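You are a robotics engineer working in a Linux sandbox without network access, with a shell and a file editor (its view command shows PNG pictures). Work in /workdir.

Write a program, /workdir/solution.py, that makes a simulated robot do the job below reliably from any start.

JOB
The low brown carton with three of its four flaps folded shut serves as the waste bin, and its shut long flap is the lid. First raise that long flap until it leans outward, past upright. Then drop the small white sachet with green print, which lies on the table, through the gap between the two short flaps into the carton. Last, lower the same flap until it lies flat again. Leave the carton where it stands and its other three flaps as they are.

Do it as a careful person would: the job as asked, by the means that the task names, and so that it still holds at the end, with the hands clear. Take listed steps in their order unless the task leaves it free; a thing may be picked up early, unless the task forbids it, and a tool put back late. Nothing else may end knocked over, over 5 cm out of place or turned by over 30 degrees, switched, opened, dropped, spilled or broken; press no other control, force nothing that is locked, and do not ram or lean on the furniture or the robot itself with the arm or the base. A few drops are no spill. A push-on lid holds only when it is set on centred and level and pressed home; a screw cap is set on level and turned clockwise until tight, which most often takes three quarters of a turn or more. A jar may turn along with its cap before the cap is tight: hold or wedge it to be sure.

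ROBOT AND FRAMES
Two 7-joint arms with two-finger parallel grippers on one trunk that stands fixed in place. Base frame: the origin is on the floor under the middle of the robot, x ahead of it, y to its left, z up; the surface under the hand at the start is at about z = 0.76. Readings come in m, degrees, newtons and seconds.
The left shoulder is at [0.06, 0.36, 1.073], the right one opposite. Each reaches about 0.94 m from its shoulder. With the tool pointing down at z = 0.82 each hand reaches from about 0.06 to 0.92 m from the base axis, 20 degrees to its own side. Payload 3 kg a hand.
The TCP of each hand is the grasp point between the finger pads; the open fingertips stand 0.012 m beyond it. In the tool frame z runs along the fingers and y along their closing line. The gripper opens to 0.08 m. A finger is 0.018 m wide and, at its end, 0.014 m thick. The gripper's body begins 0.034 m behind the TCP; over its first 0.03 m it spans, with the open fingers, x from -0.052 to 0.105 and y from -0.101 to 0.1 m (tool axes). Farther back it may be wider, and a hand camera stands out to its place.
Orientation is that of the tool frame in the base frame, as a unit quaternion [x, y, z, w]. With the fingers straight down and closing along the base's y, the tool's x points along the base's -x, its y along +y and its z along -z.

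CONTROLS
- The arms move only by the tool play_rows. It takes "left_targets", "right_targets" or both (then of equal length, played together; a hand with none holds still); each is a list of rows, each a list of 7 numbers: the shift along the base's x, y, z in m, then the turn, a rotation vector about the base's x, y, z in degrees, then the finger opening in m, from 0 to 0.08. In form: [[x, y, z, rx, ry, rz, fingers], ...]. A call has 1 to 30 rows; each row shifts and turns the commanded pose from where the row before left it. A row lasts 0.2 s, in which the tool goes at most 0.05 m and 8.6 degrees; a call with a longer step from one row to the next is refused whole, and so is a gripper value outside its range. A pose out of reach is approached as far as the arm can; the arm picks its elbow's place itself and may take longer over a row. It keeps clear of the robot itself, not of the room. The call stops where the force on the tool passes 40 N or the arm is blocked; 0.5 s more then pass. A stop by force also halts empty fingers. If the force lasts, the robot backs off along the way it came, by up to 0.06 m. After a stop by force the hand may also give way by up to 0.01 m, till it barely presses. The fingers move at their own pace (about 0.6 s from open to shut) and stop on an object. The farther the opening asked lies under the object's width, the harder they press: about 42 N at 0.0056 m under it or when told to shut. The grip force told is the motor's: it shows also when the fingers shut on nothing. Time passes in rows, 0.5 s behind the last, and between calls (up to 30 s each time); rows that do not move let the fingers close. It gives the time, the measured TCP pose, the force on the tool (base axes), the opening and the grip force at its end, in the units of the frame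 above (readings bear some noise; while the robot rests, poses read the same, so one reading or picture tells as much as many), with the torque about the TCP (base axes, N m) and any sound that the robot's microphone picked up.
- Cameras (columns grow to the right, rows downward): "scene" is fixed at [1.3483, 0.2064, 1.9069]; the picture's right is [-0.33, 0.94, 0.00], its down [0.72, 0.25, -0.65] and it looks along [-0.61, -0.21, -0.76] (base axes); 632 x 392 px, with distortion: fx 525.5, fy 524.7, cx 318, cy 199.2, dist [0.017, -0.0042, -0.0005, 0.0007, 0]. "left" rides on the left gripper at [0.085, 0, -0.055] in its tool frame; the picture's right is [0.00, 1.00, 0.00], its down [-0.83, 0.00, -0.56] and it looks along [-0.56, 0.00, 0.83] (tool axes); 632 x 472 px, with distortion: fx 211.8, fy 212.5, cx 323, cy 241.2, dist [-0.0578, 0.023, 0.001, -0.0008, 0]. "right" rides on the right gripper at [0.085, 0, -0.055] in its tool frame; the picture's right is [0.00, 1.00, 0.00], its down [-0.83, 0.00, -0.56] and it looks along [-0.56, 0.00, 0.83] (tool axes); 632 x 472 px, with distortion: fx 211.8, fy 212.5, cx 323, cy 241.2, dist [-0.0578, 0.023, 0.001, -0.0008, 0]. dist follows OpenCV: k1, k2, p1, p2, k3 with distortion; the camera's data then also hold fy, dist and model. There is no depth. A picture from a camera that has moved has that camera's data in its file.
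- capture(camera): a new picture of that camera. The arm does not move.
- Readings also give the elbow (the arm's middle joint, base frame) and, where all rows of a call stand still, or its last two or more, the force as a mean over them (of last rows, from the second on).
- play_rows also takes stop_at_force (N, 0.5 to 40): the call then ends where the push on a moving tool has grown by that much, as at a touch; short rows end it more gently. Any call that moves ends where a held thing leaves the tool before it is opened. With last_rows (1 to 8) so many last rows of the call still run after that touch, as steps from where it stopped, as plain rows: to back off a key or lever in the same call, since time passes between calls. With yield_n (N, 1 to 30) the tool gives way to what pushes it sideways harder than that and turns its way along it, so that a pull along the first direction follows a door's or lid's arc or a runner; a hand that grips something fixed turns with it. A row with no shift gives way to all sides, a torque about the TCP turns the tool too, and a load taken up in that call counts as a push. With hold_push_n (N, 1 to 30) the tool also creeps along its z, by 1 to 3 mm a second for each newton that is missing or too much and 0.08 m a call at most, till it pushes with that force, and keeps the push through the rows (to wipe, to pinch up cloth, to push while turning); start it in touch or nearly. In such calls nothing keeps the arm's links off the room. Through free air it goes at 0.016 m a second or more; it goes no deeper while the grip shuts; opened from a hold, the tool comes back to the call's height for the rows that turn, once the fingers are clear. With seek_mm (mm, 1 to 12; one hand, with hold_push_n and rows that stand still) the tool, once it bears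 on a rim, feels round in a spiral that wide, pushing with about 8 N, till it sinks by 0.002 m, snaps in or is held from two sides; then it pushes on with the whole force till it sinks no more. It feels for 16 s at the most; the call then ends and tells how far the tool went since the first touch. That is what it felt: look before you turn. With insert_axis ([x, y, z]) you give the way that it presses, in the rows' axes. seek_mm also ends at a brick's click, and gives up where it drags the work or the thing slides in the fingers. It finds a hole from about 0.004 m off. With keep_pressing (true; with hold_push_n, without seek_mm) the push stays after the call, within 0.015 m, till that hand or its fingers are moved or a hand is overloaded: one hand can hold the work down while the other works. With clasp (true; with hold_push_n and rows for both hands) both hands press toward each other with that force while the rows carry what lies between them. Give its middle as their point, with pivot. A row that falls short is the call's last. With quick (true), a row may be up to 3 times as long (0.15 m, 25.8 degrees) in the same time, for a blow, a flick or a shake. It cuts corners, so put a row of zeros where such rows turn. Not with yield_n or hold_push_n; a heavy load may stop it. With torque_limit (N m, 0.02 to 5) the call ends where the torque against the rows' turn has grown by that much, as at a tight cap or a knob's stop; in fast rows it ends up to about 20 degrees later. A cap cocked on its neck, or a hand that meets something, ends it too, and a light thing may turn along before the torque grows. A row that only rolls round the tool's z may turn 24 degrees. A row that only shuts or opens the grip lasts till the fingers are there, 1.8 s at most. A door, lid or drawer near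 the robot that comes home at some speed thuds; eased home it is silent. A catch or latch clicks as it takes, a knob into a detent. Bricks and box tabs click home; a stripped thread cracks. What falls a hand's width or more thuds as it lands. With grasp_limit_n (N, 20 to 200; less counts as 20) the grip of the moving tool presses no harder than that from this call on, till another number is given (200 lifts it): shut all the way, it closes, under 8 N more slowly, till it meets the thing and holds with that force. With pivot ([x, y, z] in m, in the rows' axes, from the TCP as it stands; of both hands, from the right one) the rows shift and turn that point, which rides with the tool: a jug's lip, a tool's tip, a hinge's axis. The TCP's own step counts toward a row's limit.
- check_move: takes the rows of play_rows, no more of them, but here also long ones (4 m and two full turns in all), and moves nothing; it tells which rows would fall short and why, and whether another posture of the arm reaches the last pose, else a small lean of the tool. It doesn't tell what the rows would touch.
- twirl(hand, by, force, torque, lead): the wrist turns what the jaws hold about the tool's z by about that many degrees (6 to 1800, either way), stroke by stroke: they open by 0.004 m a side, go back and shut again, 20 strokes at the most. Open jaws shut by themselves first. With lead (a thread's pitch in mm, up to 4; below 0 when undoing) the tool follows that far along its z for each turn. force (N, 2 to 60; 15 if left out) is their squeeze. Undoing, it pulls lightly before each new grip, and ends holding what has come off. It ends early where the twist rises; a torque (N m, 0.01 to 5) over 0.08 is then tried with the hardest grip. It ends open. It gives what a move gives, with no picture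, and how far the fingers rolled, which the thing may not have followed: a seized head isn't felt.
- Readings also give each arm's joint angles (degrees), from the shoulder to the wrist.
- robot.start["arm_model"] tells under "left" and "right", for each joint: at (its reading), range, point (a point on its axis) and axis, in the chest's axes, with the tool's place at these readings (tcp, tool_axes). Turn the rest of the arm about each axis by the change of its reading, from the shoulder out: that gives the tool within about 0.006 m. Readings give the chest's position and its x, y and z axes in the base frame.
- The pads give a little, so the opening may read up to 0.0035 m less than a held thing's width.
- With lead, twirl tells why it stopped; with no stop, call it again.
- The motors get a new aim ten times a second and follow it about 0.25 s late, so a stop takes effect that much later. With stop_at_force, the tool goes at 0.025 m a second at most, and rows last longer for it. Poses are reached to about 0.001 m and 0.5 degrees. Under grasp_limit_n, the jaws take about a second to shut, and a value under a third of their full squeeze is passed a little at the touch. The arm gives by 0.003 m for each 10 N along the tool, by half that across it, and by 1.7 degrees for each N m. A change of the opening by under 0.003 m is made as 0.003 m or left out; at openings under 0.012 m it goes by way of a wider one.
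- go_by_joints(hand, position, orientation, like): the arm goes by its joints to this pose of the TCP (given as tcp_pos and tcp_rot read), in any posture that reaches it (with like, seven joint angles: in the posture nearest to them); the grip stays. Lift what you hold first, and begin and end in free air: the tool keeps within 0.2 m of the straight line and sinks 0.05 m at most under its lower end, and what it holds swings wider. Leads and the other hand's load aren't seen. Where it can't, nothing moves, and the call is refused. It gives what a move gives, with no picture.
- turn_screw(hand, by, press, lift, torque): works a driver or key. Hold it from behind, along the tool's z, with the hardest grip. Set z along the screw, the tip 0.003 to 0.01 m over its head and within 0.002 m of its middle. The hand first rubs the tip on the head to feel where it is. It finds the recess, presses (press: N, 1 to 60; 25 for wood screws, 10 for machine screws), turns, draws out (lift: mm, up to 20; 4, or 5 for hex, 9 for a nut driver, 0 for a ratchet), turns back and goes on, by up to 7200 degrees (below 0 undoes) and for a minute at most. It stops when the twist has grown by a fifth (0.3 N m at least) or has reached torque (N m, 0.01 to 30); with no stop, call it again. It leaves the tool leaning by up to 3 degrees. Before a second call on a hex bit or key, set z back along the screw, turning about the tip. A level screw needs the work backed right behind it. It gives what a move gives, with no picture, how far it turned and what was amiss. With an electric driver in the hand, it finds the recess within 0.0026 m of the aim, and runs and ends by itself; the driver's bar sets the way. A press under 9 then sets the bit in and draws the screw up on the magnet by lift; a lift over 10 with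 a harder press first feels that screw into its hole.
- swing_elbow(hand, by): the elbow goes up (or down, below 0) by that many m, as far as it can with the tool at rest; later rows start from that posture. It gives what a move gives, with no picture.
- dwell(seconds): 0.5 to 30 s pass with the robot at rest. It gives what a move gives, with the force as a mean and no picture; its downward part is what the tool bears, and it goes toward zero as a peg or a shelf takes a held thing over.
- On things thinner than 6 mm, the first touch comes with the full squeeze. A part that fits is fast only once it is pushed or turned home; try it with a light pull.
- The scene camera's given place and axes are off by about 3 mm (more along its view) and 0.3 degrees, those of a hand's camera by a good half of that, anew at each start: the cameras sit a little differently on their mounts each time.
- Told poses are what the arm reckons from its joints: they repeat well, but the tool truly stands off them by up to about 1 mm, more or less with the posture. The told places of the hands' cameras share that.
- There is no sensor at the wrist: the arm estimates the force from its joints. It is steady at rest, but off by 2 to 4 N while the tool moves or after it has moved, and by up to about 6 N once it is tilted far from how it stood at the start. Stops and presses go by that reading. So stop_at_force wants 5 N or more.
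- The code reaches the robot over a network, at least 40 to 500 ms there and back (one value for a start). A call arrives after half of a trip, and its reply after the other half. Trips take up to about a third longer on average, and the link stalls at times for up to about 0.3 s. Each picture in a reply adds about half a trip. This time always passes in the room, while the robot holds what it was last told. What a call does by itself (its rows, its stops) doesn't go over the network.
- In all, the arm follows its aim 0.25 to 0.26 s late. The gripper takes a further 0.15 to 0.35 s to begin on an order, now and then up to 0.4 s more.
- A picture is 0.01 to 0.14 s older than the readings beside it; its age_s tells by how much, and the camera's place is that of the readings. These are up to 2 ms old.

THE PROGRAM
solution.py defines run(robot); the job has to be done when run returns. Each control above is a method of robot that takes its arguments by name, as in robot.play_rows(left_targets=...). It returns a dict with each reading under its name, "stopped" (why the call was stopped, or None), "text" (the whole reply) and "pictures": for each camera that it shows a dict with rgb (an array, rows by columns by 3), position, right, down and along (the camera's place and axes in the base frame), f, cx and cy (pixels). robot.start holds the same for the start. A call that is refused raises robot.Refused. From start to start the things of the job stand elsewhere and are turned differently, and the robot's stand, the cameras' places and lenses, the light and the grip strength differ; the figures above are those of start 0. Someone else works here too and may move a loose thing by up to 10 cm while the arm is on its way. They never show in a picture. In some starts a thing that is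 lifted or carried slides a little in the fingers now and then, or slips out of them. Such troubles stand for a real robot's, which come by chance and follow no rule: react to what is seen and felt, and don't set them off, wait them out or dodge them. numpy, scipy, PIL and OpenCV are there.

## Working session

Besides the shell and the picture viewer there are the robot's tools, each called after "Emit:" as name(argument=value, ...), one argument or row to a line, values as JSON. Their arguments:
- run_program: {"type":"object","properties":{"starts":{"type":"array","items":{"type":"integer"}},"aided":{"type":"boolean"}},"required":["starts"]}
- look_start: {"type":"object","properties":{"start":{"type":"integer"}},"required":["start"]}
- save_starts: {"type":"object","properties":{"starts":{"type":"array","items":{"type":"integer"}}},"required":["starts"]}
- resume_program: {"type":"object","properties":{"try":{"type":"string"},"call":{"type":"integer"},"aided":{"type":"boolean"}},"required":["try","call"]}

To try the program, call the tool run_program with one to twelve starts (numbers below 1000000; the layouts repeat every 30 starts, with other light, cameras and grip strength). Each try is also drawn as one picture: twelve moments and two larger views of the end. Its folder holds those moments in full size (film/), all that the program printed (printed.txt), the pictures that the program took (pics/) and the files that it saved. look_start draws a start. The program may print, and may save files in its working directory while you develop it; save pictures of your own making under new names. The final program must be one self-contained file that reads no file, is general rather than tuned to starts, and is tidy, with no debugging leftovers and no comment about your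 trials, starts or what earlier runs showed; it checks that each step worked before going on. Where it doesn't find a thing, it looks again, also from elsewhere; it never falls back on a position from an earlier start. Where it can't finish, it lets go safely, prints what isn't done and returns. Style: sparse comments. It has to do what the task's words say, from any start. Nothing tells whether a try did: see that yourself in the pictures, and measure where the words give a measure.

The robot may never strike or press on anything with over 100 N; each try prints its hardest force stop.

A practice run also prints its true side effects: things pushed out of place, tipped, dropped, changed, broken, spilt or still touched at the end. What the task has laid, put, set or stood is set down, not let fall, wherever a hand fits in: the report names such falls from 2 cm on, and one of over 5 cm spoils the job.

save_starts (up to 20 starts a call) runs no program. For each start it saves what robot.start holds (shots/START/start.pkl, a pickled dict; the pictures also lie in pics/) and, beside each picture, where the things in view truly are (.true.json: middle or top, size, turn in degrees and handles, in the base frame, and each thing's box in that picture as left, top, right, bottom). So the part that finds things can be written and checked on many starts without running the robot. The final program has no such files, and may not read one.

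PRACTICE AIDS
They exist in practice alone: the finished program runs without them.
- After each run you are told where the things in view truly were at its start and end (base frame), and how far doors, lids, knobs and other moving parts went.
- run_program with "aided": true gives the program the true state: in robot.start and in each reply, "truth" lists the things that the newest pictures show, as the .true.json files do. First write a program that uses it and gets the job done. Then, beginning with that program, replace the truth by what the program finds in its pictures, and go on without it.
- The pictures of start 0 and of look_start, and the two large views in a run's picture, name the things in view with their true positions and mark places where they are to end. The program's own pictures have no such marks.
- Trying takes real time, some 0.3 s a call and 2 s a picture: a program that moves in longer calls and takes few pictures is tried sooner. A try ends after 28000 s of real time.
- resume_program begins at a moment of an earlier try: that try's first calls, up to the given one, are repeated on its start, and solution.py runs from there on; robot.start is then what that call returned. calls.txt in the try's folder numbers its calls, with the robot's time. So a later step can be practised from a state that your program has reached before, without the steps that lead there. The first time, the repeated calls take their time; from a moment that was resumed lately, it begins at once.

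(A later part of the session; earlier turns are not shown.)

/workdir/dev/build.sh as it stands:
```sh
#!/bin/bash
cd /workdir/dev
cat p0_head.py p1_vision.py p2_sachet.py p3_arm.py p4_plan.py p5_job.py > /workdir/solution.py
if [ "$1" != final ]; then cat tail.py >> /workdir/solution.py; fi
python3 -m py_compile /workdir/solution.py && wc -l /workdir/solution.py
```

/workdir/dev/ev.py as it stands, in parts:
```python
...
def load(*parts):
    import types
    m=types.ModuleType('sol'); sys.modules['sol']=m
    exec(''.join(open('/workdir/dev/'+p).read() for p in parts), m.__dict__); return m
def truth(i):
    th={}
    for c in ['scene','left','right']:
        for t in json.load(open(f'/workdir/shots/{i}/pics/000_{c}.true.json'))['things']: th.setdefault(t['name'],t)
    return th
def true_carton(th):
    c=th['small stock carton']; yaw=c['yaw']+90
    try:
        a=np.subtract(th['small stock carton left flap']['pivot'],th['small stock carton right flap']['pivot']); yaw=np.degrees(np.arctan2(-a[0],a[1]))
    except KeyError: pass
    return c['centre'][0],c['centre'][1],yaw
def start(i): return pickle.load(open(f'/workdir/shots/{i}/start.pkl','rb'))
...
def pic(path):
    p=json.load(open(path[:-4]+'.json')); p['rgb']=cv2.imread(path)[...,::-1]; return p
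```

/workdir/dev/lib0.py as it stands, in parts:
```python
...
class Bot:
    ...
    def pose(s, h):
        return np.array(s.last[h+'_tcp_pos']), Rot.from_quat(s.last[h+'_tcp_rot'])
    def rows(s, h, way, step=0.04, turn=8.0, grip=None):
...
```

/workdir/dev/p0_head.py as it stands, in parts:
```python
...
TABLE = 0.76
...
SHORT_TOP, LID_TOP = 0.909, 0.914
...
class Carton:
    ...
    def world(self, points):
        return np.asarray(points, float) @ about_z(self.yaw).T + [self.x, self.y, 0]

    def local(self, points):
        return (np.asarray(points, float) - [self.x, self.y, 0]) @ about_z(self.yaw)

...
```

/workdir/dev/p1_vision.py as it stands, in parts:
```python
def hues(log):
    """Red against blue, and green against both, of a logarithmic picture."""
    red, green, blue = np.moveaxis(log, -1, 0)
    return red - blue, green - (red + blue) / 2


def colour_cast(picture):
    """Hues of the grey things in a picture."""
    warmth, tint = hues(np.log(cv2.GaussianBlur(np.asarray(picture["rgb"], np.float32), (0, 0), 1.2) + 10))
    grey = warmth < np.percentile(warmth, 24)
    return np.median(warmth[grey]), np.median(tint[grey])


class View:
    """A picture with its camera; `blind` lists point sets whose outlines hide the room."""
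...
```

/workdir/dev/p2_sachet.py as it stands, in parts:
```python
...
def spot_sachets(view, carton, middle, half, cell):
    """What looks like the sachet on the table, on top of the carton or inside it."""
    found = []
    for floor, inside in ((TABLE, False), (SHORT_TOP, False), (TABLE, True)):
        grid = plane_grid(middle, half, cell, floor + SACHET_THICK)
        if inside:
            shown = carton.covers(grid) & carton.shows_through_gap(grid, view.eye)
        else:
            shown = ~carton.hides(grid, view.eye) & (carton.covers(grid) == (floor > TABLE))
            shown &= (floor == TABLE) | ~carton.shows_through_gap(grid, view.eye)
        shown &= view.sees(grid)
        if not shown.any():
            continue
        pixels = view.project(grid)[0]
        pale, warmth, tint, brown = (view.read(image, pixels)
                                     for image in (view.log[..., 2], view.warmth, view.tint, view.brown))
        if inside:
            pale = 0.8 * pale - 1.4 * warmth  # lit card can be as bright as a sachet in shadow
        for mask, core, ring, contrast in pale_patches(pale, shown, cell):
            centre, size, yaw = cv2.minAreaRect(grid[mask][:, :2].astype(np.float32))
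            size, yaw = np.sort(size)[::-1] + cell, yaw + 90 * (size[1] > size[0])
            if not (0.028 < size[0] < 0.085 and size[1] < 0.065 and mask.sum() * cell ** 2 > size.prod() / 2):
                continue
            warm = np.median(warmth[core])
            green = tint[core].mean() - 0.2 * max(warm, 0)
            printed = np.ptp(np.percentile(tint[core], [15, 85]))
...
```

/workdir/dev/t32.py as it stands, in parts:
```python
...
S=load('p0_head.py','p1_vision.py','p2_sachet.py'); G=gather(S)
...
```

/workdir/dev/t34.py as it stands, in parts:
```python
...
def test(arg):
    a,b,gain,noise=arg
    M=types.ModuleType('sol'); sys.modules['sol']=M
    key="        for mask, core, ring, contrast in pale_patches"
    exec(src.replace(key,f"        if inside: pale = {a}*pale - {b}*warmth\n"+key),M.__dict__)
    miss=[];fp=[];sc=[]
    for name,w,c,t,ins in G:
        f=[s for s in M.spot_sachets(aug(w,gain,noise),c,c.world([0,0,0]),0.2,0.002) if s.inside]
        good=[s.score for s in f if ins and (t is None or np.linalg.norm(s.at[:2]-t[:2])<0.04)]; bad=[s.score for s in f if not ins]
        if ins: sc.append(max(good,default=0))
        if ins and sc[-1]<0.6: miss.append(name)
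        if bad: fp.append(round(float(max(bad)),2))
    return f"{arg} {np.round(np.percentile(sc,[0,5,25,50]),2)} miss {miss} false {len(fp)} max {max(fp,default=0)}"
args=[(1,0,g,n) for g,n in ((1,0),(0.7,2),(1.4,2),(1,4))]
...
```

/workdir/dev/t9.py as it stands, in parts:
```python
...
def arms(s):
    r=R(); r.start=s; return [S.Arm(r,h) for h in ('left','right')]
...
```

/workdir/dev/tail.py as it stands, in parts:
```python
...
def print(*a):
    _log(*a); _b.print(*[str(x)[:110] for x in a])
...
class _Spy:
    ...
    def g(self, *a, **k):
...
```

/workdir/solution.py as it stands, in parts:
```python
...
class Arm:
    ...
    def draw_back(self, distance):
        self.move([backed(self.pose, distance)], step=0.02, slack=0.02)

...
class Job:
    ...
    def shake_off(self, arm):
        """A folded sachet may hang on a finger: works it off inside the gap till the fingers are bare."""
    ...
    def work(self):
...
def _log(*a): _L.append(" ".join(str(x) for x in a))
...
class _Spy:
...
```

View /workdir/v/b.png

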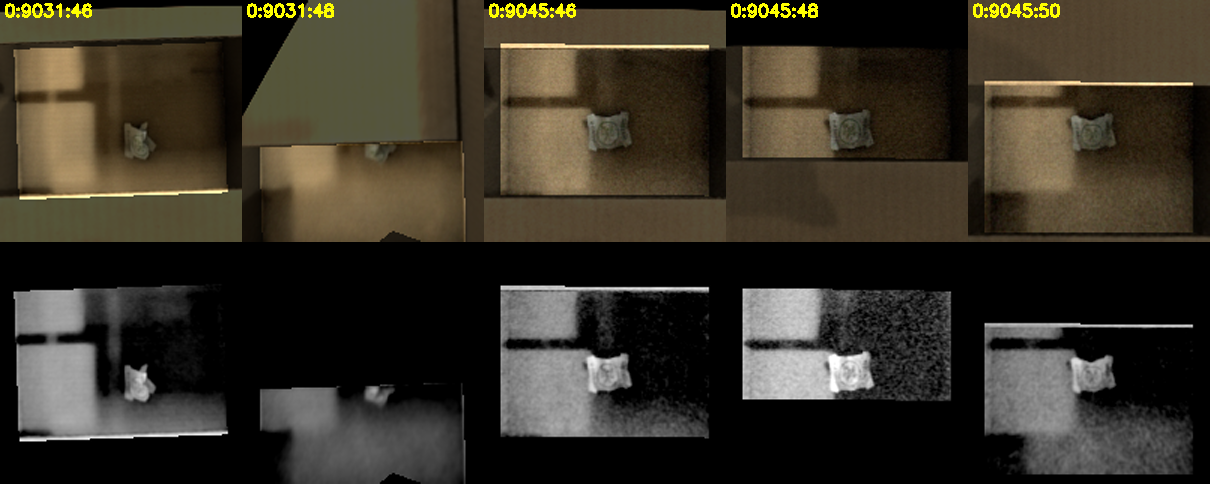

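```bash
cd /workdir/dev; cat > t41.py <<'E'
from t32 import *
from multiprocessing import Pool
cv2.setNumThreads(1)
rng=np.random.default_rng(0)
bad=('7:9020','7:9023')
def near(g): return abs(g[2].local(g[1].eye)[0])<0.06
G=[g for g in G if (not g[4] or near(g)) and not g[0].startswith(bad) and not g[0].startswith(('9004:','9002:0[0-5]')) and g[0] not in ('9002:052','9002:054','9002:056','9002:064')]
seen=set(); G=[g for g in G if not (g[3] is None and g[0].split(':')[0] in ('9020','9023'))]
print(len(G),sum(g[4] for g in G))
def aug(w,gain,noise):
    p=dict(w.picture); p['rgb']=np.clip(p['rgb']*gain+rng.normal(0,noise,p['rgb'].shape),0,255).astype(np.uint8)
    cast=(float(np.median(S.hues(w.log)[0]-w.warmth)),float(np.median(S.hues(w.log)[1]-w.tint)))
    v=S.View(p,cast); v.free=w.free; return v
def test(arg):
    a,b,gain,noise=arg
    M=types.ModuleType('sol'); sys.modules['sol']=M
    s2=re.sub(r"pale = [\d.]+ \* pale - [\d.]+ \* warmth",f"pale = {a}*pale - {b}*warmth",src).replace("((TABLE, False), (SHORT_TOP, False), (TABLE, True))","((TABLE, True),)")
    exec(s2,M.__dict__)
    miss=[];fp=[];sc=[]
    for name,w,c,t,ins in G:
        f=[s for s in M.spot_sachets(aug(w,gain,noise),c,c.world([0,0,0]),0.2,0.002) if s.inside]
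        good=[s.score for s in f if ins and (t is None or np.linalg.norm(s.at[:2]-t[:2])<0.04)]; bad=[s.score for s in f if not ins]
        if ins: sc.append(max(good,default=0))
        if ins and sc[-1]<0.6: miss.append(name)
        if bad: fp.append(round(float(max(bad)),2))
    return f"{arg} {np.round(np.percentile(sc,[0,5,25,50]),2)} miss {miss} false {len(fp)} max {max(fp,default=0)}"
args=[(a,b,g,n) for a,b in eval(sys.argv[1]) for g,n in ((1,0),(0.7,2),(1.4,2))]
with Pool(2) as P:
    for r in P.map(test,args): print(r)
E
time python3 t41.py '((0.8,1.4),(0.5,2),(0.3,2.2),(0.15,2.4),(0,2.5))'
```

```text
212 views; negative 119
182 81
(0.8, 1.4, 1, 0) [0.   0.73 1.1  1.25] miss ['1:88:72', '0:9045:46', '0:9045:48', '0:9045:50'] false 0 max 0
(0.8, 1.4, 0.7, 2) [0.   0.67 0.94 1.1 ] miss ['1:88:72', '0:9045:46', '0:9045:48', '0:9045:50'] false 0 max 0
(0.8, 1.4, 1.4, 2) [0.   0.75 1.25 1.42] miss ['0:9045:46', '0:9045:48', '0:9045:50'] false 0 max 0
(0.5, 2, 1, 0) [0.48 0.86 1.12 1.25] miss ['1:88:72'] false 1 max -0.14
(0.5, 2, 0.7, 2) [0.   0.76 0.94 1.06] miss ['1:88:72'] false 1 max 0.07
(0.5, 2, 1.4, 2) [0.53 0.89 1.29 1.4 ] miss ['1:88:72'] false 2 max 0.42
(0.3, 2.2, 1, 0) [0.39 0.86 1.06 1.19] miss ['1:88:72'] false 1 max -0.1
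(0.3, 2.2, 0.7, 2) [0.06 0.74 0.88 0.99] miss ['1:88:72'] false 9 max 0.11
(0.3, 2.2, 1.4, 2) [0.53 0.94 1.22 1.34] miss ['1:88:72'] false 13 max 0.07
(0.15, 2.4, 1, 0) [0.3  0.86 1.03 1.15] miss ['1:88:72'] false 11 max -0.03
(0.15, 2.4, 0.7, 2) [-0.1   0.76  0.88  0.96] miss ['1:88:72'] false 18 max 0.15
(0.15, 2.4, 1.4, 2) [0.4  0.93 1.16 1.33] miss ['1:88:72'] false 17 max 0.22
(0, 2.5, 1, 0) [0.17 0.85 0.99 1.09] miss ['1:88:72'] false 18 max 0.0
(0, 2.5, 0.7, 2) [0.27 0.68 0.82 0.91] miss ['1:88:72'] false 27 max 0.14
(0, 2.5, 1.4, 2) [0.15 0.94 1.15 1.23] miss ['1:88:72'] false 33 max 0.12
real	1m10.055s
user	1m52.637s
sys	0m12.100s
```

```bash
cd /workdir/dev; sed -i 's/pale = 0.8 \* pale - 1.4 \* warmth/pale = 0.4 * pale - 2.1 * warmth/' p2_sachet.py; grep -n '2.1 \* warmth' p2_sachet.py; cat > mkres.py <<'E'
from ev import *
import subprocess
S=load('p0_head.py','p1_vision.py','p2_sachet.py')
subprocess.run(['/workdir/dev/build.sh'])
T={}
for d,i in (('022_start9004',4),('022_start9002',2),('027_start9020',20),('027_start9023',23)):
    T[tuple(map(float,true_carton(truth(i))))]={c:tuple(map(float,S.colour_cast(pic(f'/workdir/runs/{d}/pics/000_{c}.png')))) for c in ('scene','left','right')}
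st=start(4)
open('/workdir/solution.py','a').write(f'''

_CASES={T!r}
_MODEL={json.loads(json.dumps(st["arm_model"],default=lambda a:np.asarray(a).tolist()))!r}
def run(robot):
    spy=_Spy(robot); spy.start=dict(robot.start,arm_model=_MODEL,pictures={{}}); spy.start["chest position"]=[0,0,1.073]
    job=Job(spy); arm=job.arms[0]
    key=min(_CASES,key=lambda k:np.hypot(k[0]-arm.pose[0],k[1]-arm.pose[1]))
    job.casts=_CASES[key]; job.carton=Carton(*key,35.0); job.held=np.zeros(3); job.trail=[arm.pose[:2],arm.rest[:2]]
    job.shake_off(arm); job.dropped=True; arm.draw_back(0.12); job.work()
    _b.print([l.strip()[:70] for l in _L if "clings" in l or "spot" in l])
''')
E
python3 mkres.py
```

```text
49:            pale = 0.4 * pale - 2.1 * warmth  # lit card can be as bright as a sachet in shadow
1157 /workdir/solution.py
```

Emit:
resume_program(
  try="027_start9020",
  call=34,
)

```text
start 9020: the program ran to its end; ended at 123 s after 18 calls; force stops 0; side effects: none; picture: runs/031_start9020/film.png
truly, at the start (base frame, m): small stock carton back flap middle [0.689, -0.057, 0.912], turned to -90.0 degrees (shut -90.0, open 60.0); fennel sachet middle [0.801, 0.192, 0.763]; small stock carton middle [0.62, -0.056, 0.833], turned -91.0 degrees; small stock carton front flap middle [0.424, -0.053, 0.946], turned to 60.0 degrees (shut -90.0, open 60.0); small stock carton left flap middle [0.622, 0.062, 0.907], turned to -90.0 degrees (shut -90.0, open 60.0); small stock carton right flap middle [0.618, -0.175, 0.907], turned to -90.0 degrees (shut -90.0, open 60.0)
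truly, at the end (base frame, m): small stock carton back flap middle [0.689, -0.057, 0.912], turned to -90.0 degrees (shut -90.0, open 60.0); small stock carton middle [0.62, -0.056, 0.833], turned -91.0 degrees; small stock carton right flap middle [0.618, -0.175, 0.907], turned to -90.0 degrees (shut -90.0, open 60.0)
truly, parts that move: small stock carton back flap turns from -90 (shut) to 60 (open) degrees: -90 at the start, -90 to 36.4 on the way, -90 at the end; small stock carton front flap turns from -90 (shut) to 60 (open) degrees: 60 at the start, 60 to 60 on the way, 60 at the end; small stock carton left flap turns from -90 (shut) to 60 (open) degrees: -90 at the start, -90 to -90 on the way, -90 at the end; small stock carton right flap turns from -90 (shut) to 60 (open) degrees: -90 at the start, -90 to -90 on the way, -90 at the end
['clings True', 'clings False', 'spot [ 0.593 -0.04   0.76 ] yaw 82 [0.04  0.031] 1.22 inside']
```

Emit:
resume_program(
  try="027_start9023",
  call=34,
)

```text
start 9023: the program ran to its end; ended at 136 s after 23 calls; force stops 0; side effects: none; picture: runs/032_start9023/film.png
truly, at the start (base frame, m): small stock carton back flap middle [0.733, -0.069, 0.912], turned to -90.0 degrees (shut -90.0, open 60.0); fennel sachet middle [0.801, 0.192, 0.763]; small stock carton middle [0.664, -0.069, 0.833], turned -90.0 degrees; small stock carton right flap middle [0.664, -0.187, 0.907], turned to -90.0 degrees (shut -90.0, open 60.0); small stock carton front flap middle [0.468, -0.07, 0.946], turned to 60.0 degrees (shut -90.0, open 60.0); small stock carton left flap middle [0.664, 0.049, 0.907], turned to -90.0 degrees (shut -90.0, open 60.0)
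truly, at the end (base frame, m): small stock carton back flap middle [0.733, -0.069, 0.912], turned to -90.0 degrees (shut -90.0, open 60.0); small stock carton middle [0.664, -0.069, 0.833], turned -90.0 degrees; small stock carton front flap middle [0.468, -0.07, 0.946], turned to 60.0 degrees (shut -90.0, open 60.0)
truly, parts that move: small stock carton back flap turns from -90 (shut) to 60 (open) degrees: -90 at the start, -90 to 35.4 on the way, -90 at the end; small stock carton right flap turns from -90 (shut) to 60 (open) degrees: -90 at the start, -90 to -90 on the way, -90 at the end; small stock carton front flap turns from -90 (shut) to 60 (open) degrees: 60 at the start, 60 to 60 on the way, 60 at the end; small stock carton left flap turns from -90 (shut) to 60 (open) degrees: -90 at the start, -90 to -90 on the way, -90 at the end
['clings True', 'clings True', 'clings True', 'clings False', 'spot [ 0.664 -0.093  0.76 ] yaw 77 [0.044 0.03 ] 1.51 inside']
```

Emit:
resume_program(
  try="022_start9004",
  call=37,
)

```text
start 9004: the program ran to its end; ended at 117 s after 18 calls; force stops 0; side effects: none; picture: runs/033_start9004/film.png
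truly, at the start (base frame, m): small stock carton back flap middle [0.695, -0.164, 0.912], turned to -90.0 degrees (shut -90.0, open 60.0); fennel sachet middle [0.801, 0.092, 0.763]; small stock carton middle [0.626, -0.16, 0.833], turned -93.0 degrees; small stock carton right flap middle [0.619, -0.278, 0.907], turned to -90.0 degrees (shut -90.0, open 60.0); small stock carton front flap middle [0.43, -0.148, 0.946], turned to 60.0 degrees (shut -90.0, open 60.0); small stock carton left flap middle [0.633, -0.042, 0.907], turned to -90.0 degrees (shut -90.0, open 60.0); thin parcel tape roll middle [0.55, 0.2, 0.778], turned -90.0 degrees; small kraft card middle [0.754, 0.428, 0.852], turned -90.0 degrees
truly, at the end (base frame, m): small stock carton back flap middle [0.695, -0.164, 0.912], turned to -90.0 degrees (shut -90.0, open 60.0); small stock carton middle [0.626, -0.16, 0.833], turned -93.0 degrees; small stock carton front flap middle [0.43, -0.148, 0.946], turned to 60.0 degrees (shut -90.0, open 60.0); small stock carton right flap middle [0.619, -0.278, 0.907], turned to -90.0 degrees (shut -90.0, open 60.0)
truly, parts that move: small stock carton back flap turns from -90 (shut) to 60 (open) degrees: -90 at the start, -90 to 35.8 on the way, -90 at the end; small stock carton right flap turns from -90 (shut) to 60 (open) degrees: -90 at the start, -90 to -90 on the way, -90 at the end; small stock carton front flap turns from -90 (shut) to 60 (open) degrees: 60 at the start, 60 to 60 on the way, 60 at the end; small stock carton left flap turns from -90 (shut) to 60 (open) degrees: -90 at the start, -90 to -90 on the way, -90 at the end
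['clings True', 'clings False', 'spot [ 0.648 -0.113  0.76 ] yaw 96 [0.039 0.032] 0.99 inside']
```

Emit:
resume_program(
  try="022_start9002",
  call=35,
)

```text
start 9002: the program ran to its end; ended at 119 s after 18 calls; force stops 0; side effects: none; picture: runs/034_start9002/film.png
truly, at the start (base frame, m): small stock carton back flap middle [0.657, -0.177, 0.912], turned to -90.0 degrees (shut -90.0, open 60.0); fennel sachet middle [0.751, 0.092, 0.763]; small stock carton middle [0.588, -0.171, 0.833], turned -95.0 degrees; small stock carton right flap middle [0.577, -0.289, 0.907], turned to -90.0 degrees (shut -90.0, open 60.0); small stock carton front flap middle [0.393, -0.153, 0.946], turned to 60.0 degrees (shut -90.0, open 60.0); small stock carton left flap middle [0.599, -0.053, 0.907], turned to -90.0 degrees (shut -90.0, open 60.0)
truly, at the end (base frame, m): small stock carton back flap middle [0.657, -0.177, 0.912], turned to -90.0 degrees (shut -90.0, open 60.0); small stock carton middle [0.588, -0.171, 0.833], turned -95.0 degrees; small stock carton right flap middle [0.577, -0.289, 0.907], turned to -90.0 degrees (shut -90.0, open 60.0); small stock carton front flap middle [0.393, -0.153, 0.946], turned to 60.0 degrees (shut -90.0, open 60.0)
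truly, parts that move: small stock carton back flap turns from -90 (shut) to 60 (open) degrees: -90 at the start, -90 to 36.7 on the way, -90 at the end; small stock carton right flap turns from -90 (shut) to 60 (open) degrees: -90 at the start, -90 to -90 on the way, -90 at the end; small stock carton front flap turns from -90 (shut) to 60 (open) degrees: 60 at the start, 60 to 60 on the way, 60 at the end; small stock carton left flap turns from -90 (shut) to 60 (open) degrees: -90 at the start, -90 to -90 on the way, -90 at the end
['clings True', 'clings False', 'spot [ 0.59  -0.137  0.76 ] yaw 87 [0.062 0.037] 0.90 inside']
```

```bash
cd /workdir/dev; cat > cuts.py <<'E'


import sys as _sys, random as _random
_sites, _cuts = set(), []
_getattr = _Spy.__getattr__
def _cutting(self, name):
    call = _getattr(self, name)
    if name != "play_rows": return call
    def cut(**kw):
        f, stack = _sys._getframe(1), []
        while f:
            if f.f_code.co_name not in ("g", "cut", "call", "<genexpr>", "attempt", "run", "work"): stack.append((f.f_code.co_name, f.f_lineno))
            f = f.f_back
        names = [n for n, _ in stack]
        key = next(k for k in kw if k.endswith("_targets")); rows = kw[key]
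        site = tuple(s for s in stack if s[0] in ("swing_lid", "raise_lid", "lower_lid", "pick", "drop", "close_in", "hold_aside", "set_down", "outlooks"))
        if not hasattr(_cutting, "rng"): _cutting.rng = _random.Random(str(self.start["left_tcp_pos"]) + str(self.start["pictures"]["scene"]["position"]))
        rng, fresh = _cutting.rng, site not in _sites
        _sites.add(site)
        chance = 0.1 if "travel" in names else 0.45
        if site and fresh and len(rows) > 3 and len(_cuts) < 7 and "recover" not in names and "feel_for" not in names and rng.random() < chance:
            part = rng.choice([0.15, 0.5, 0.9]); _cuts.append(("/".join(n for n, _ in site[::-1]) + ":" + names[2], part))
            reply = dict(call(**{**kw, key: rows[:max(int(len(rows) * part), 1)]})); reply["stopped"] = "cut"; _log("injected", _cuts[-1])
            return reply
        return call(**kw)
    return cut
_Spy.__getattr__ = _cutting
def print(*a):
    _log(*a)
    if "cut" != str(a[-1]): _b.print(*[str(x)[:110] for x in a])
E
./build.sh; cat cuts.py >> ../solution.py; python3 -m py_compile ../solution.py
```

```text
1157 /workdir/solution.py
```

Emit:
run_program(
  starts=[9060,9062,9066,9073,9075,9077,9081,9082],
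  aided=true,
)

```text
start 9060: the program ran to its end; ended at 275 s after 120 calls; force stops 0; side effects: none; picture: runs/035_start9060/film.png
truly, at the start (base frame, m): small stock carton back flap middle [0.669, -0.065, 0.912], turned to -90.0 degrees (shut -90.0, open 60.0); fennel sachet middle [0.801, 0.142, 0.763]; small stock carton middle [0.6, -0.072, 0.833], turned -84.0 degrees; small stock carton left flap middle [0.588, 0.046, 0.907], turned to -90.0 degrees (shut -90.0, open 60.0); small stock carton right flap middle [0.612, -0.19, 0.907], turned to -90.0 degrees (shut -90.0, open 60.0); small stock carton front flap middle [0.405, -0.092, 0.946], turned to 60.0 degrees (shut -90.0, open 60.0)
truly, at the end (base frame, m): small stock carton back flap middle [0.669, -0.065, 0.912], turned to -90.0 degrees (shut -90.0, open 60.0); small stock carton middle [0.6, -0.072, 0.833], turned -84.0 degrees; small stock carton front flap middle [0.405, -0.092, 0.946], turned to 60.0 degrees (shut -90.0, open 60.0); small stock carton right flap middle [0.612, -0.19, 0.907], turned to -90.0 degrees (shut -90.0, open 60.0)
truly, parts that move: small stock carton back flap turns from -90 (shut) to 60 (open) degrees: -90 at the start, -90 to 36.1 on the way, -90 at the end; small stock carton left flap turns from -90 (shut) to 60 (open) degrees: -90 at the start, -90 to -90 on the way, -90 at the end; small stock carton right flap turns from -90 (shut) to 60 (open) degrees: -90 at the start, -90 to -90 on the way, -90 at the end; small stock carton front flap turns from -90 (shut) to 60 (open) degrees: 60 at the start, 60 to 60 on the way, 60 at the end

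start 9062: the program ran to its end; ended at 140 s after 82 calls; force stops 0; side effects: none; picture: runs/035_start9062/film.png
truly, at the start (base frame, m): small stock carton back flap middle [0.657, -0.178, 0.912], turned to -90.0 degrees (shut -90.0, open 60.0); fennel sachet middle [0.751, 0.092, 0.763]; small stock carton middle [0.588, -0.171, 0.833], turned -95.0 degrees; small stock carton left flap middle [0.599, -0.053, 0.907], turned to -90.0 degrees (shut -90.0, open 60.0); small stock carton right flap middle [0.577, -0.289, 0.907], turned to -90.0 degrees (shut -90.0, open 60.0); small stock carton front flap middle [0.393, -0.153, 0.946], turned to 60.0 degrees (shut -90.0, open 60.0); thin parcel tape roll middle [0.5, 0.2, 0.778], turned -90.0 degrees
truly, at the end (base frame, m): small stock carton back flap middle [0.657, -0.178, 0.912], turned to -90.0 degrees (shut -90.0, open 60.0); small stock carton middle [0.588, -0.171, 0.833], turned -95.0 degrees; small stock carton right flap middle [0.577, -0.289, 0.907], turned to -90.0 degrees (shut -90.0, open 60.0); small stock carton front flap middle [0.393, -0.153, 0.946], turned to 60.0 degrees (shut -90.0, open 60.0)
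truly, parts that move: small stock carton back flap turns from -90 (shut) to 60 (open) degrees: -90 at the start, -90 to 38.8 on the way, -90 at the end; small stock carton left flap turns from -90 (shut) to 60 (open) degrees: -90 at the start, -90 to -90 on the way, -90 at the end; small stock carton right flap turns from -90 (shut) to 60 (open) degrees: -90 at the start, -90 to -90 on the way, -90 at the end; small stock carton front flap turns from -90 (shut) to 60 (open) degrees: 60 at the start, 60 to 60 on the way, 60 at the end

start 9066: the program ran to its end; ended at 183 s after 101 calls; force stops 0; side effects: none; picture: runs/035_start9066/film.png
truly, at the start (base frame, m): small stock carton back flap middle [0.657, -0.013, 0.912], turned to -90.0 degrees (shut -90.0, open 60.0); fennel sachet middle [0.801, 0.142, 0.763]; small stock carton middle [0.588, -0.009, 0.833], turned -94.0 degrees; small stock carton left flap middle [0.596, 0.109, 0.907], turned to -90.0 degrees (shut -90.0, open 60.0); small stock carton front flap middle [0.393, 0.004, 0.946], turned to 60.0 degrees (shut -90.0, open 60.0); small stock carton right flap middle [0.58, -0.127, 0.907], turned to -90.0 degrees (shut -90.0, open 60.0); thin parcel tape roll middle [0.55, 0.25, 0.778], turned -90.0 degrees
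truly, at the end (base frame, m): small stock carton back flap middle [0.657, -0.013, 0.912], turned to -90.0 degrees (shut -90.0, open 60.0); small stock carton middle [0.588, -0.009, 0.833], turned -94.0 degrees
truly, parts that move: small stock carton back flap turns from -90 (shut) to 60 (open) degrees: -90 at the start, -90 to 37.2 on the way, -90 at the end; small stock carton left flap turns from -90 (shut) to 60 (open) degrees: -90 at the start, -90 to -90 on the way, -90 at the end; small stock carton front flap turns from -90 (shut) to 60 (open) degrees: 60 at the start, 60 to 60 on the way, 60 at the end; small stock carton right flap turns from -90 (shut) to 60 (open) degrees: -90 at the start, -90 to -90 on the way, -90 at the end

start 9073: the program ran to its end; ended at 196 s after 128 calls; force stops 0; side effects: none; picture: runs/035_start9073/film.png
truly, at the start (base frame, m): small stock carton back flap middle [0.516, -0.095, 0.912], turned to -90.0 degrees (shut -90.0, open 60.0); fennel sachet middle [0.701, 0.142, 0.763]; small stock carton middle [0.447, -0.102, 0.833], turned -84.0 degrees; small stock carton right flap middle [0.459, -0.22, 0.907], turned to -90.0 degrees (shut -90.0, open 60.0); small stock carton left flap middle [0.435, 0.016, 0.907], turned to -90.0 degrees (shut -90.0, open 60.0)
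truly, at the end (base frame, m): small stock carton back flap middle [0.516, -0.095, 0.912], turned to -90.0 degrees (shut -90.0, open 60.0); small stock carton middle [0.447, -0.102, 0.833], turned -84.0 degrees; small stock carton right flap middle [0.459, -0.22, 0.907], turned to -90.0 degrees (shut -90.0, open 60.0); small stock carton front flap middle [0.252, -0.122, 0.946], turned to 60.0 degrees (shut -90.0, open 60.0); small kraft card middle [0.654, 0.478, 0.852], turned -90.0 degrees
truly, parts that move: small stock carton back flap turns from -90 (shut) to 60 (open) degrees: -90 at the start, -90 to 35.4 on the way, -90 at the end; small stock carton right flap turns from -90 (shut) to 60 (open) degrees: -90 at the start, -90 to -90 on the way, -90 at the end; small stock carton left flap turns from -90 (shut) to 60 (open) degrees: -90 at the start, -90 to -90 on the way, -90 at the end; small stock carton front flap turns from -90 (shut) to 60 (open) degrees: 60 at the start, 60 to 60 on the way, 60 at the end

start 9075: the program ran to its end; ended at 195 s after 111 calls; force stops 0; side effects: none; picture: runs/035_start9075/film.png
truly, at the start (base frame, m): small stock carton back flap middle [0.734, -0.102, 0.912], turned to -90.0 degrees (shut -90.0, open 60.0); fennel sachet middle [0.801, 0.142, 0.763]; small stock carton middle [0.665, -0.102, 0.833], turned -90.0 degrees; small stock carton right flap middle [0.665, -0.22, 0.907], turned to -90.0 degrees (shut -90.0, open 60.0); small stock carton front flap middle [0.469, -0.102, 0.946], turned to 60.0 degrees (shut -90.0, open 60.0); small stock carton left flap middle [0.665, 0.016, 0.907], turned to -90.0 degrees (shut -90.0, open 60.0); thin parcel tape roll middle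 [0.55, 0.25, 0.778], turned -90.0 degrees; small kraft card middle [0.754, 0.479, 0.852], turned -90.0 degrees
truly, at the end (base frame, m): small stock carton back flap middle [0.734, -0.102, 0.912], turned to -90.0 degrees (shut -90.0, open 60.0); small stock carton middle [0.665, -0.102, 0.833], turned -90.0 degrees; small stock carton front flap middle [0.469, -0.102, 0.946], turned to 60.0 degrees (shut -90.0, open 60.0); small stock carton right flap middle [0.665, -0.22, 0.907], turned to -90.0 degrees (shut -90.0, open 60.0)
truly, parts that move: small stock carton back flap turns from -90 (shut) to 60 (open) degrees: -90 at the start, -90 to 37.1 on the way, -90 at the end; small stock carton right flap turns from -90 (shut) to 60 (open) degrees: -90 at the start, -90 to -90 on the way, -90 at the end; small stock carton front flap turns from -90 (shut) to 60 (open) degrees: 60 at the start, 60 to 60 on the way, 60 at the end; small stock carton left flap turns from -90 (shut) to 60 (open) degrees: -90 at the start, -90 to -90 on the way, -90 at the end

start 9077: the program ran to its end; ended at 214 s after 125 calls; force stops 0; side effects: none; picture: runs/035_start9077/film.png
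truly, at the start (base frame, m): small stock carton back flap middle [0.651, 0.275, 0.912], turned to -90.0 degrees (shut -90.0, open 60.0); fennel sachet middle [0.501, 0.702, 0.763]; small stock carton middle [0.6, 0.229, 0.833], turned -48.0 degrees; small stock carton front flap middle [0.453, 0.099, 0.946], turned to 60.0 degrees (shut -90.0, open 60.0); small stock carton right flap middle [0.678, 0.141, 0.907], turned to -90.0 degrees (shut -90.0, open 60.0); small stock carton left flap middle [0.521, 0.318, 0.907], turned to -90.0 degrees (shut -90.0, open 60.0); thin parcel tape roll middle [0.247, 0.601, 0.778], turned -45.0 degrees
truly, at the end (base frame, m): small stock carton back flap middle [0.651, 0.275, 0.912], turned to -90.0 degrees (shut -90.0, open 60.0); small stock carton middle [0.6, 0.229, 0.833], turned -48.0 degrees; small stock carton left flap middle [0.521, 0.318, 0.907], turned to -90.0 degrees (shut -90.0, open 60.0); small stock carton front flap middle [0.453, 0.099, 0.946], turned to 60.0 degrees (shut -90.0, open 60.0)
truly, parts that move: small stock carton back flap turns from -90 (shut) to 60 (open) degrees: -90 at the start, -90 to 35.9 on the way, -90 at the end; small stock carton front flap turns from -90 (shut) to 60 (open) degrees: 60 at the start, 60 to 60 on the way, 60 at the end; small stock carton right flap turns from -90 (shut) to 60 (open) degrees: -90 at the start, -90 to -90 on the way, -90 at the end; small stock carton left flap turns from -90 (shut) to 60 (open) degrees: -90 at the start, -90 to -90 on the way, -90 at the end

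start 9081: the program ran to its end; ended at 197 s after 110 calls; force stops 0; side effects: none; picture: runs/035_start9081/film.png
truly, at the start (base frame, m): small stock carton back flap middle [0.525, -0.088, 0.912], turned to -90.0 degrees (shut -90.0, open 60.0); fennel sachet middle [0.601, 0.142, 0.763]; small stock carton middle [0.456, -0.085, 0.833], turned -93.0 degrees; small stock carton left flap middle [0.461, 0.033, 0.907], turned to -90.0 degrees (shut -90.0, open 60.0); small stock carton right flap middle [0.451, -0.203, 0.907], turned to -90.0 degrees (shut -90.0, open 60.0); small stock carton front flap middle [0.26, -0.076, 0.946], turned to 60.0 degrees (shut -90.0, open 60.0); small kraft card middle [0.554, 0.479, 0.852], turned -90.0 degrees
truly, at the end (base frame, m): small stock carton back flap middle [0.525, -0.088, 0.912], turned to -90.0 degrees (shut -90.0, open 60.0); small stock carton middle [0.456, -0.085, 0.833], turned -93.0 degrees; small stock carton right flap middle [0.451, -0.203, 0.907], turned to -90.0 degrees (shut -90.0, open 60.0); small kraft card middle [0.554, 0.479, 0.852], turned -90.0 degrees; medium kraft card middle [0.573, 0.494, 0.85], turned -81.0 degrees; medium kraft card middle [0.574, 0.496, 0.849], turned -79.0 degrees; medium kraft card middle [0.569, 0.496, 0.847], turned -82.0 degrees; medium kraft card middle [0.575, 0.498, 0.848], turned -85.0 degrees; medium kraft card middle [0.571, 0.499, 0.846], turned -79.0 degrees; medium kraft card middle [0.572, 0.5, 0.844], turned -83.0 degrees; foam corner middle [0.562, -0.653, 0.877], turned 162.0 degrees; medium card bundle middle [0.594, 0.515, 0.826], turned -83.0 degrees; narrow foam corner middle [0.614, -0.457, 0.822], turned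 146.0 degrees
truly, parts that move: small stock carton back flap turns from -90 (shut) to 60 (open) degrees: -90 at the start, -90 to 36.3 on the way, -90 at the end; small stock carton left flap turns from -90 (shut) to 60 (open) degrees: -90 at the start, -90 to -90 on the way, -90 at the end; small stock carton right flap turns from -90 (shut) to 60 (open) degrees: -90 at the start, -90 to -90 on the way, -90 at the end; small stock carton front flap turns from -90 (shut) to 60 (open) degrees: 60 at the start, 60 to 60 on the way, 60 at the end

start 9082: the program ran to its end; ended at 171 s after 101 calls; force stops 0; side effects: none; picture: runs/035_start9082/film.png
truly, at the start (base frame, m): small stock carton back flap middle [0.672, -0.104, 0.912], turned to -90.0 degrees (shut -90.0, open 60.0); fennel sachet middle [0.801, 0.092, 0.763]; small stock carton middle [0.603, -0.105, 0.833], turned -89.0 degrees; small stock carton right flap middle [0.605, -0.224, 0.907], turned to -90.0 degrees (shut -90.0, open 60.0); small stock carton front flap middle [0.407, -0.109, 0.946], turned to 60.0 degrees (shut -90.0, open 60.0); small stock carton left flap middle [0.601, 0.013, 0.907], turned to -90.0 degrees (shut -90.0, open 60.0)
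truly, at the end (base frame, m): small stock carton back flap middle [0.672, -0.104, 0.912], turned to -90.0 degrees (shut -90.0, open 60.0); small stock carton middle [0.603, -0.105, 0.833], turned -89.0 degrees; small stock carton right flap middle [0.605, -0.224, 0.907], turned to -90.0 degrees (shut -90.0, open 60.0); small stock carton front flap middle [0.407, -0.108, 0.946], turned to 60.0 degrees (shut -90.0, open 60.0)
truly, parts that move: small stock carton back flap turns from -90 (shut) to 60 (open) degrees: -90 at the start, -90 to 21.8 on the way, -90 at the end; small stock carton right flap turns from -90 (shut) to 60 (open) degrees: -90 at the start, -90 to -90 on the way, -90 at the end; small stock carton front flap turns from -90 (shut) to 60 (open) degrees: 60 at the start, 60 to 60 on the way, 60 at the end; small stock carton left flap turns from -90 (shut) to 60 (open) degrees: -90 at the start, -90 to -90 on the way, -90 at the end
```

```bash
cd /workdir/runs; for d in 035_*; do echo ${d##*start} $(grep -oE 'clings \w+' $d/log.txt | cut -c8 | tr -d '\n') $(grep injected $d/log.txt | cut -c10- | tr -d "'() " | sed 's/swing_lid/sw/;s/_lid//') $(grep END $d/log.txt | cut -c10-); done
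```

```text
9060 F pick:pick,0.9 pick:draw_back,0.9 raise/sw:travel,0.15 raise:draw_back,0.15 lower/sw:travel,0.9 lower/sw:swing_lid,0.9 lower:travel,0.9 UE [0.6, -0.072, 0.833] -84.0 lid -90.0 sachet [0.601, -0.057, 0.771]
9062 F pick:pick,0.9 drop:draw_back,0.9 outlooks:travel,0.15 UE [0.588, -0.171, 0.833] -95.0 lid -90.0 sachet [0.548, -0.168, 0.78]
9066 F pick:pick,0.5 raise/sw:swing_lid,0.15 raise:draw_back,0.5 drop:draw_back,0.9 outlooks:travel,0.15 UE [0.588, -0.009, 0.833] -94.0 lid -90.0 sachet [0.588, -0.005, 0.771]
9073 F pick/close_in:travel,0.5 pick:pick,0.9 pick:pick,0.9 pick:draw_back,0.15 raise/sw:swing_lid,0.5 raise:draw_back,0.15 drop:drop,0.5 UE [0.447, -0.102, 0.833] -84.0 lid -90.0 sachet [0.445, -0.111, 0.771]
9075 F pick:pick,0.15 pick:draw_back,0.5 drop:drop,0.9 drop:draw_back,0.15 outlooks:travel,0.5 lower:draw_back,0.5 UE [0.665, -0.102, 0.833] -90.0 lid -90.0 sachet [0.7, -0.081, 0.781]
9077 F raise/sw:swing_lid,0.5 raise:draw_back,0.5 pick:pick,0.9 drop:drop,0.9 drop:draw_back,0.9 outlooks:travel,0.9 lower/sw:swing_lid,0.9 UE [0.6, 0.229, 0.833] -48.0 lid -90.0 sachet [0.6, 0.245, 0.771]
9081 F raise/sw:travel,0.15 raise:draw_back,0.5 pick:pick,0.5 pick:draw_back,0.15 drop:draw_back,0.9 lower/sw:swing_lid,0.9 UE [0.456, -0.085, 0.833] -93.0 lid -90.0 sachet [0.435, -0.067, 0.778]
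9082 F raise/sw:swing_lid,0.9 drop:travel,0.15 drop:drop,0.15 drop:draw_back,0.9 lower/sw:swing_lid,0.9 lower:draw_back,0.9 UE [0.603, -0.105, 0.833] -89.0 lid -90.0 sachet [0.606, -0.122, 0.771]
```

```bash
cd /workdir/dev; ./build.sh final; cp ../solution.py final_v3.py; md5sum ../solution.py; diff final_v1.py ../solution.py; awk 'length>120' ../solution.py | wc -l; python3 -m pyflakes ../solution.py 2>&1 | head -3
```

```text
1102 /workdir/solution.py
4f2eec97d2a5da22ade7c15c0f2137d6  ../solution.py
371a372,373
>         if inside:
>             pale = 0.4 * pale - 2.1 * warmth  # lit card can be as bright as a sachet in shadow
644c646
<         wanted = min(0.035, self.clearance(ends, carton).min() - 0.003)
---
>         wanted = np.clip(self.clearance(ends, carton).min() - 0.003, 0, 0.035)
662a665,666
>         if self.clearance(self.pose[None], carton)[0] <= 0:
>             self.draw_back(0.08)
728a733,741
> def plan_shake(arm, carton, heading):
>     """The ends of a level stroke through the hand's pose that keeps the fingers off the gap's edges."""
>     shifts = np.arange(-8, 9) * 0.005
>     poses = np.array([shifted(arm.pose, about_z(heading) @ [shift, 0, 0]) for shift in shifts])
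>     free = np.abs(carton.local(poses[:, :3])[:, 1]) < HALF_GAP - 0.02
>     free &= (arm.body_clearance(poses, carton) > 0.005) & (arm.stretch(poses) < STRETCH_LIMIT)
>     return poses[free | (shifts == 0)][[0, -1]]
> 
> 
839c852
<         for spot in (over_gap + [None] if self.dropped else [None] + over_gap) + around:
---
>         for spot in (over_gap + [None] if self.dropped else [None] + over_gap) + around + [None]:
847c860
<                 yield [self.view(arm.name)], (spot, 0.25, 0.002)
---
>                 yield [self.view(arm.name)], (spot, 0.35, 0.002)
983a997,998
>         self.trail.append(arm.rest[:2])
>         self.shake_off(arm)
985d999
<         arm.move([backed(pose, 0.03), pose] * 4)  # a folded sachet may cling to a pad
987a1002,1024
>     def clings(self, arm):
>         """Whether something pale shows round the open fingers, against the carton's brown inside."""
>         view = self.view(arm.name)
>         points = in_base(arm.pose, lattice([0.01], np.arange(-0.06, 0.06, 0.001), np.arange(-0.02, 0.045, 0.001)))
>         pixels = view.project(points[view.sees(points)])[0]
>         light, warmth = view.read(view.log[..., 2], pixels), view.read(view.warmth, pixels)
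>         return np.mean((warmth < 0.2) & (light > np.median(light) + 0.3)) > 0.01
> 
>     def shake_off(self, arm):
>         """A folded sachet may hang on a finger: works it off inside the gap till the fingers are bare."""
>         pose = arm.pose
>         for heading in (90, 0, None) * 3:
>             if not self.clings(arm):
>                 return
>             if heading is None:
>                 arm.jaws(0.0)
>                 arm.jaws(OPEN)
>             else:
>                 a, b = plan_shake(arm, self.carton, self.carton.yaw + heading)
>                 arm.move([a, a, b, b] * 4 + [pose], step=0.1, quick=True)
>         if self.clings(arm):
>             raise Trouble("the sachet hangs on a finger")
> 
1028c1065
<             if arm.pose[2] < (0.9 if arm.shut() else 1.1):
---
>             if arm.pose[2] < (0.95 if arm.shut() else 1.1):
0
python3.13: No module named pyflakes
```

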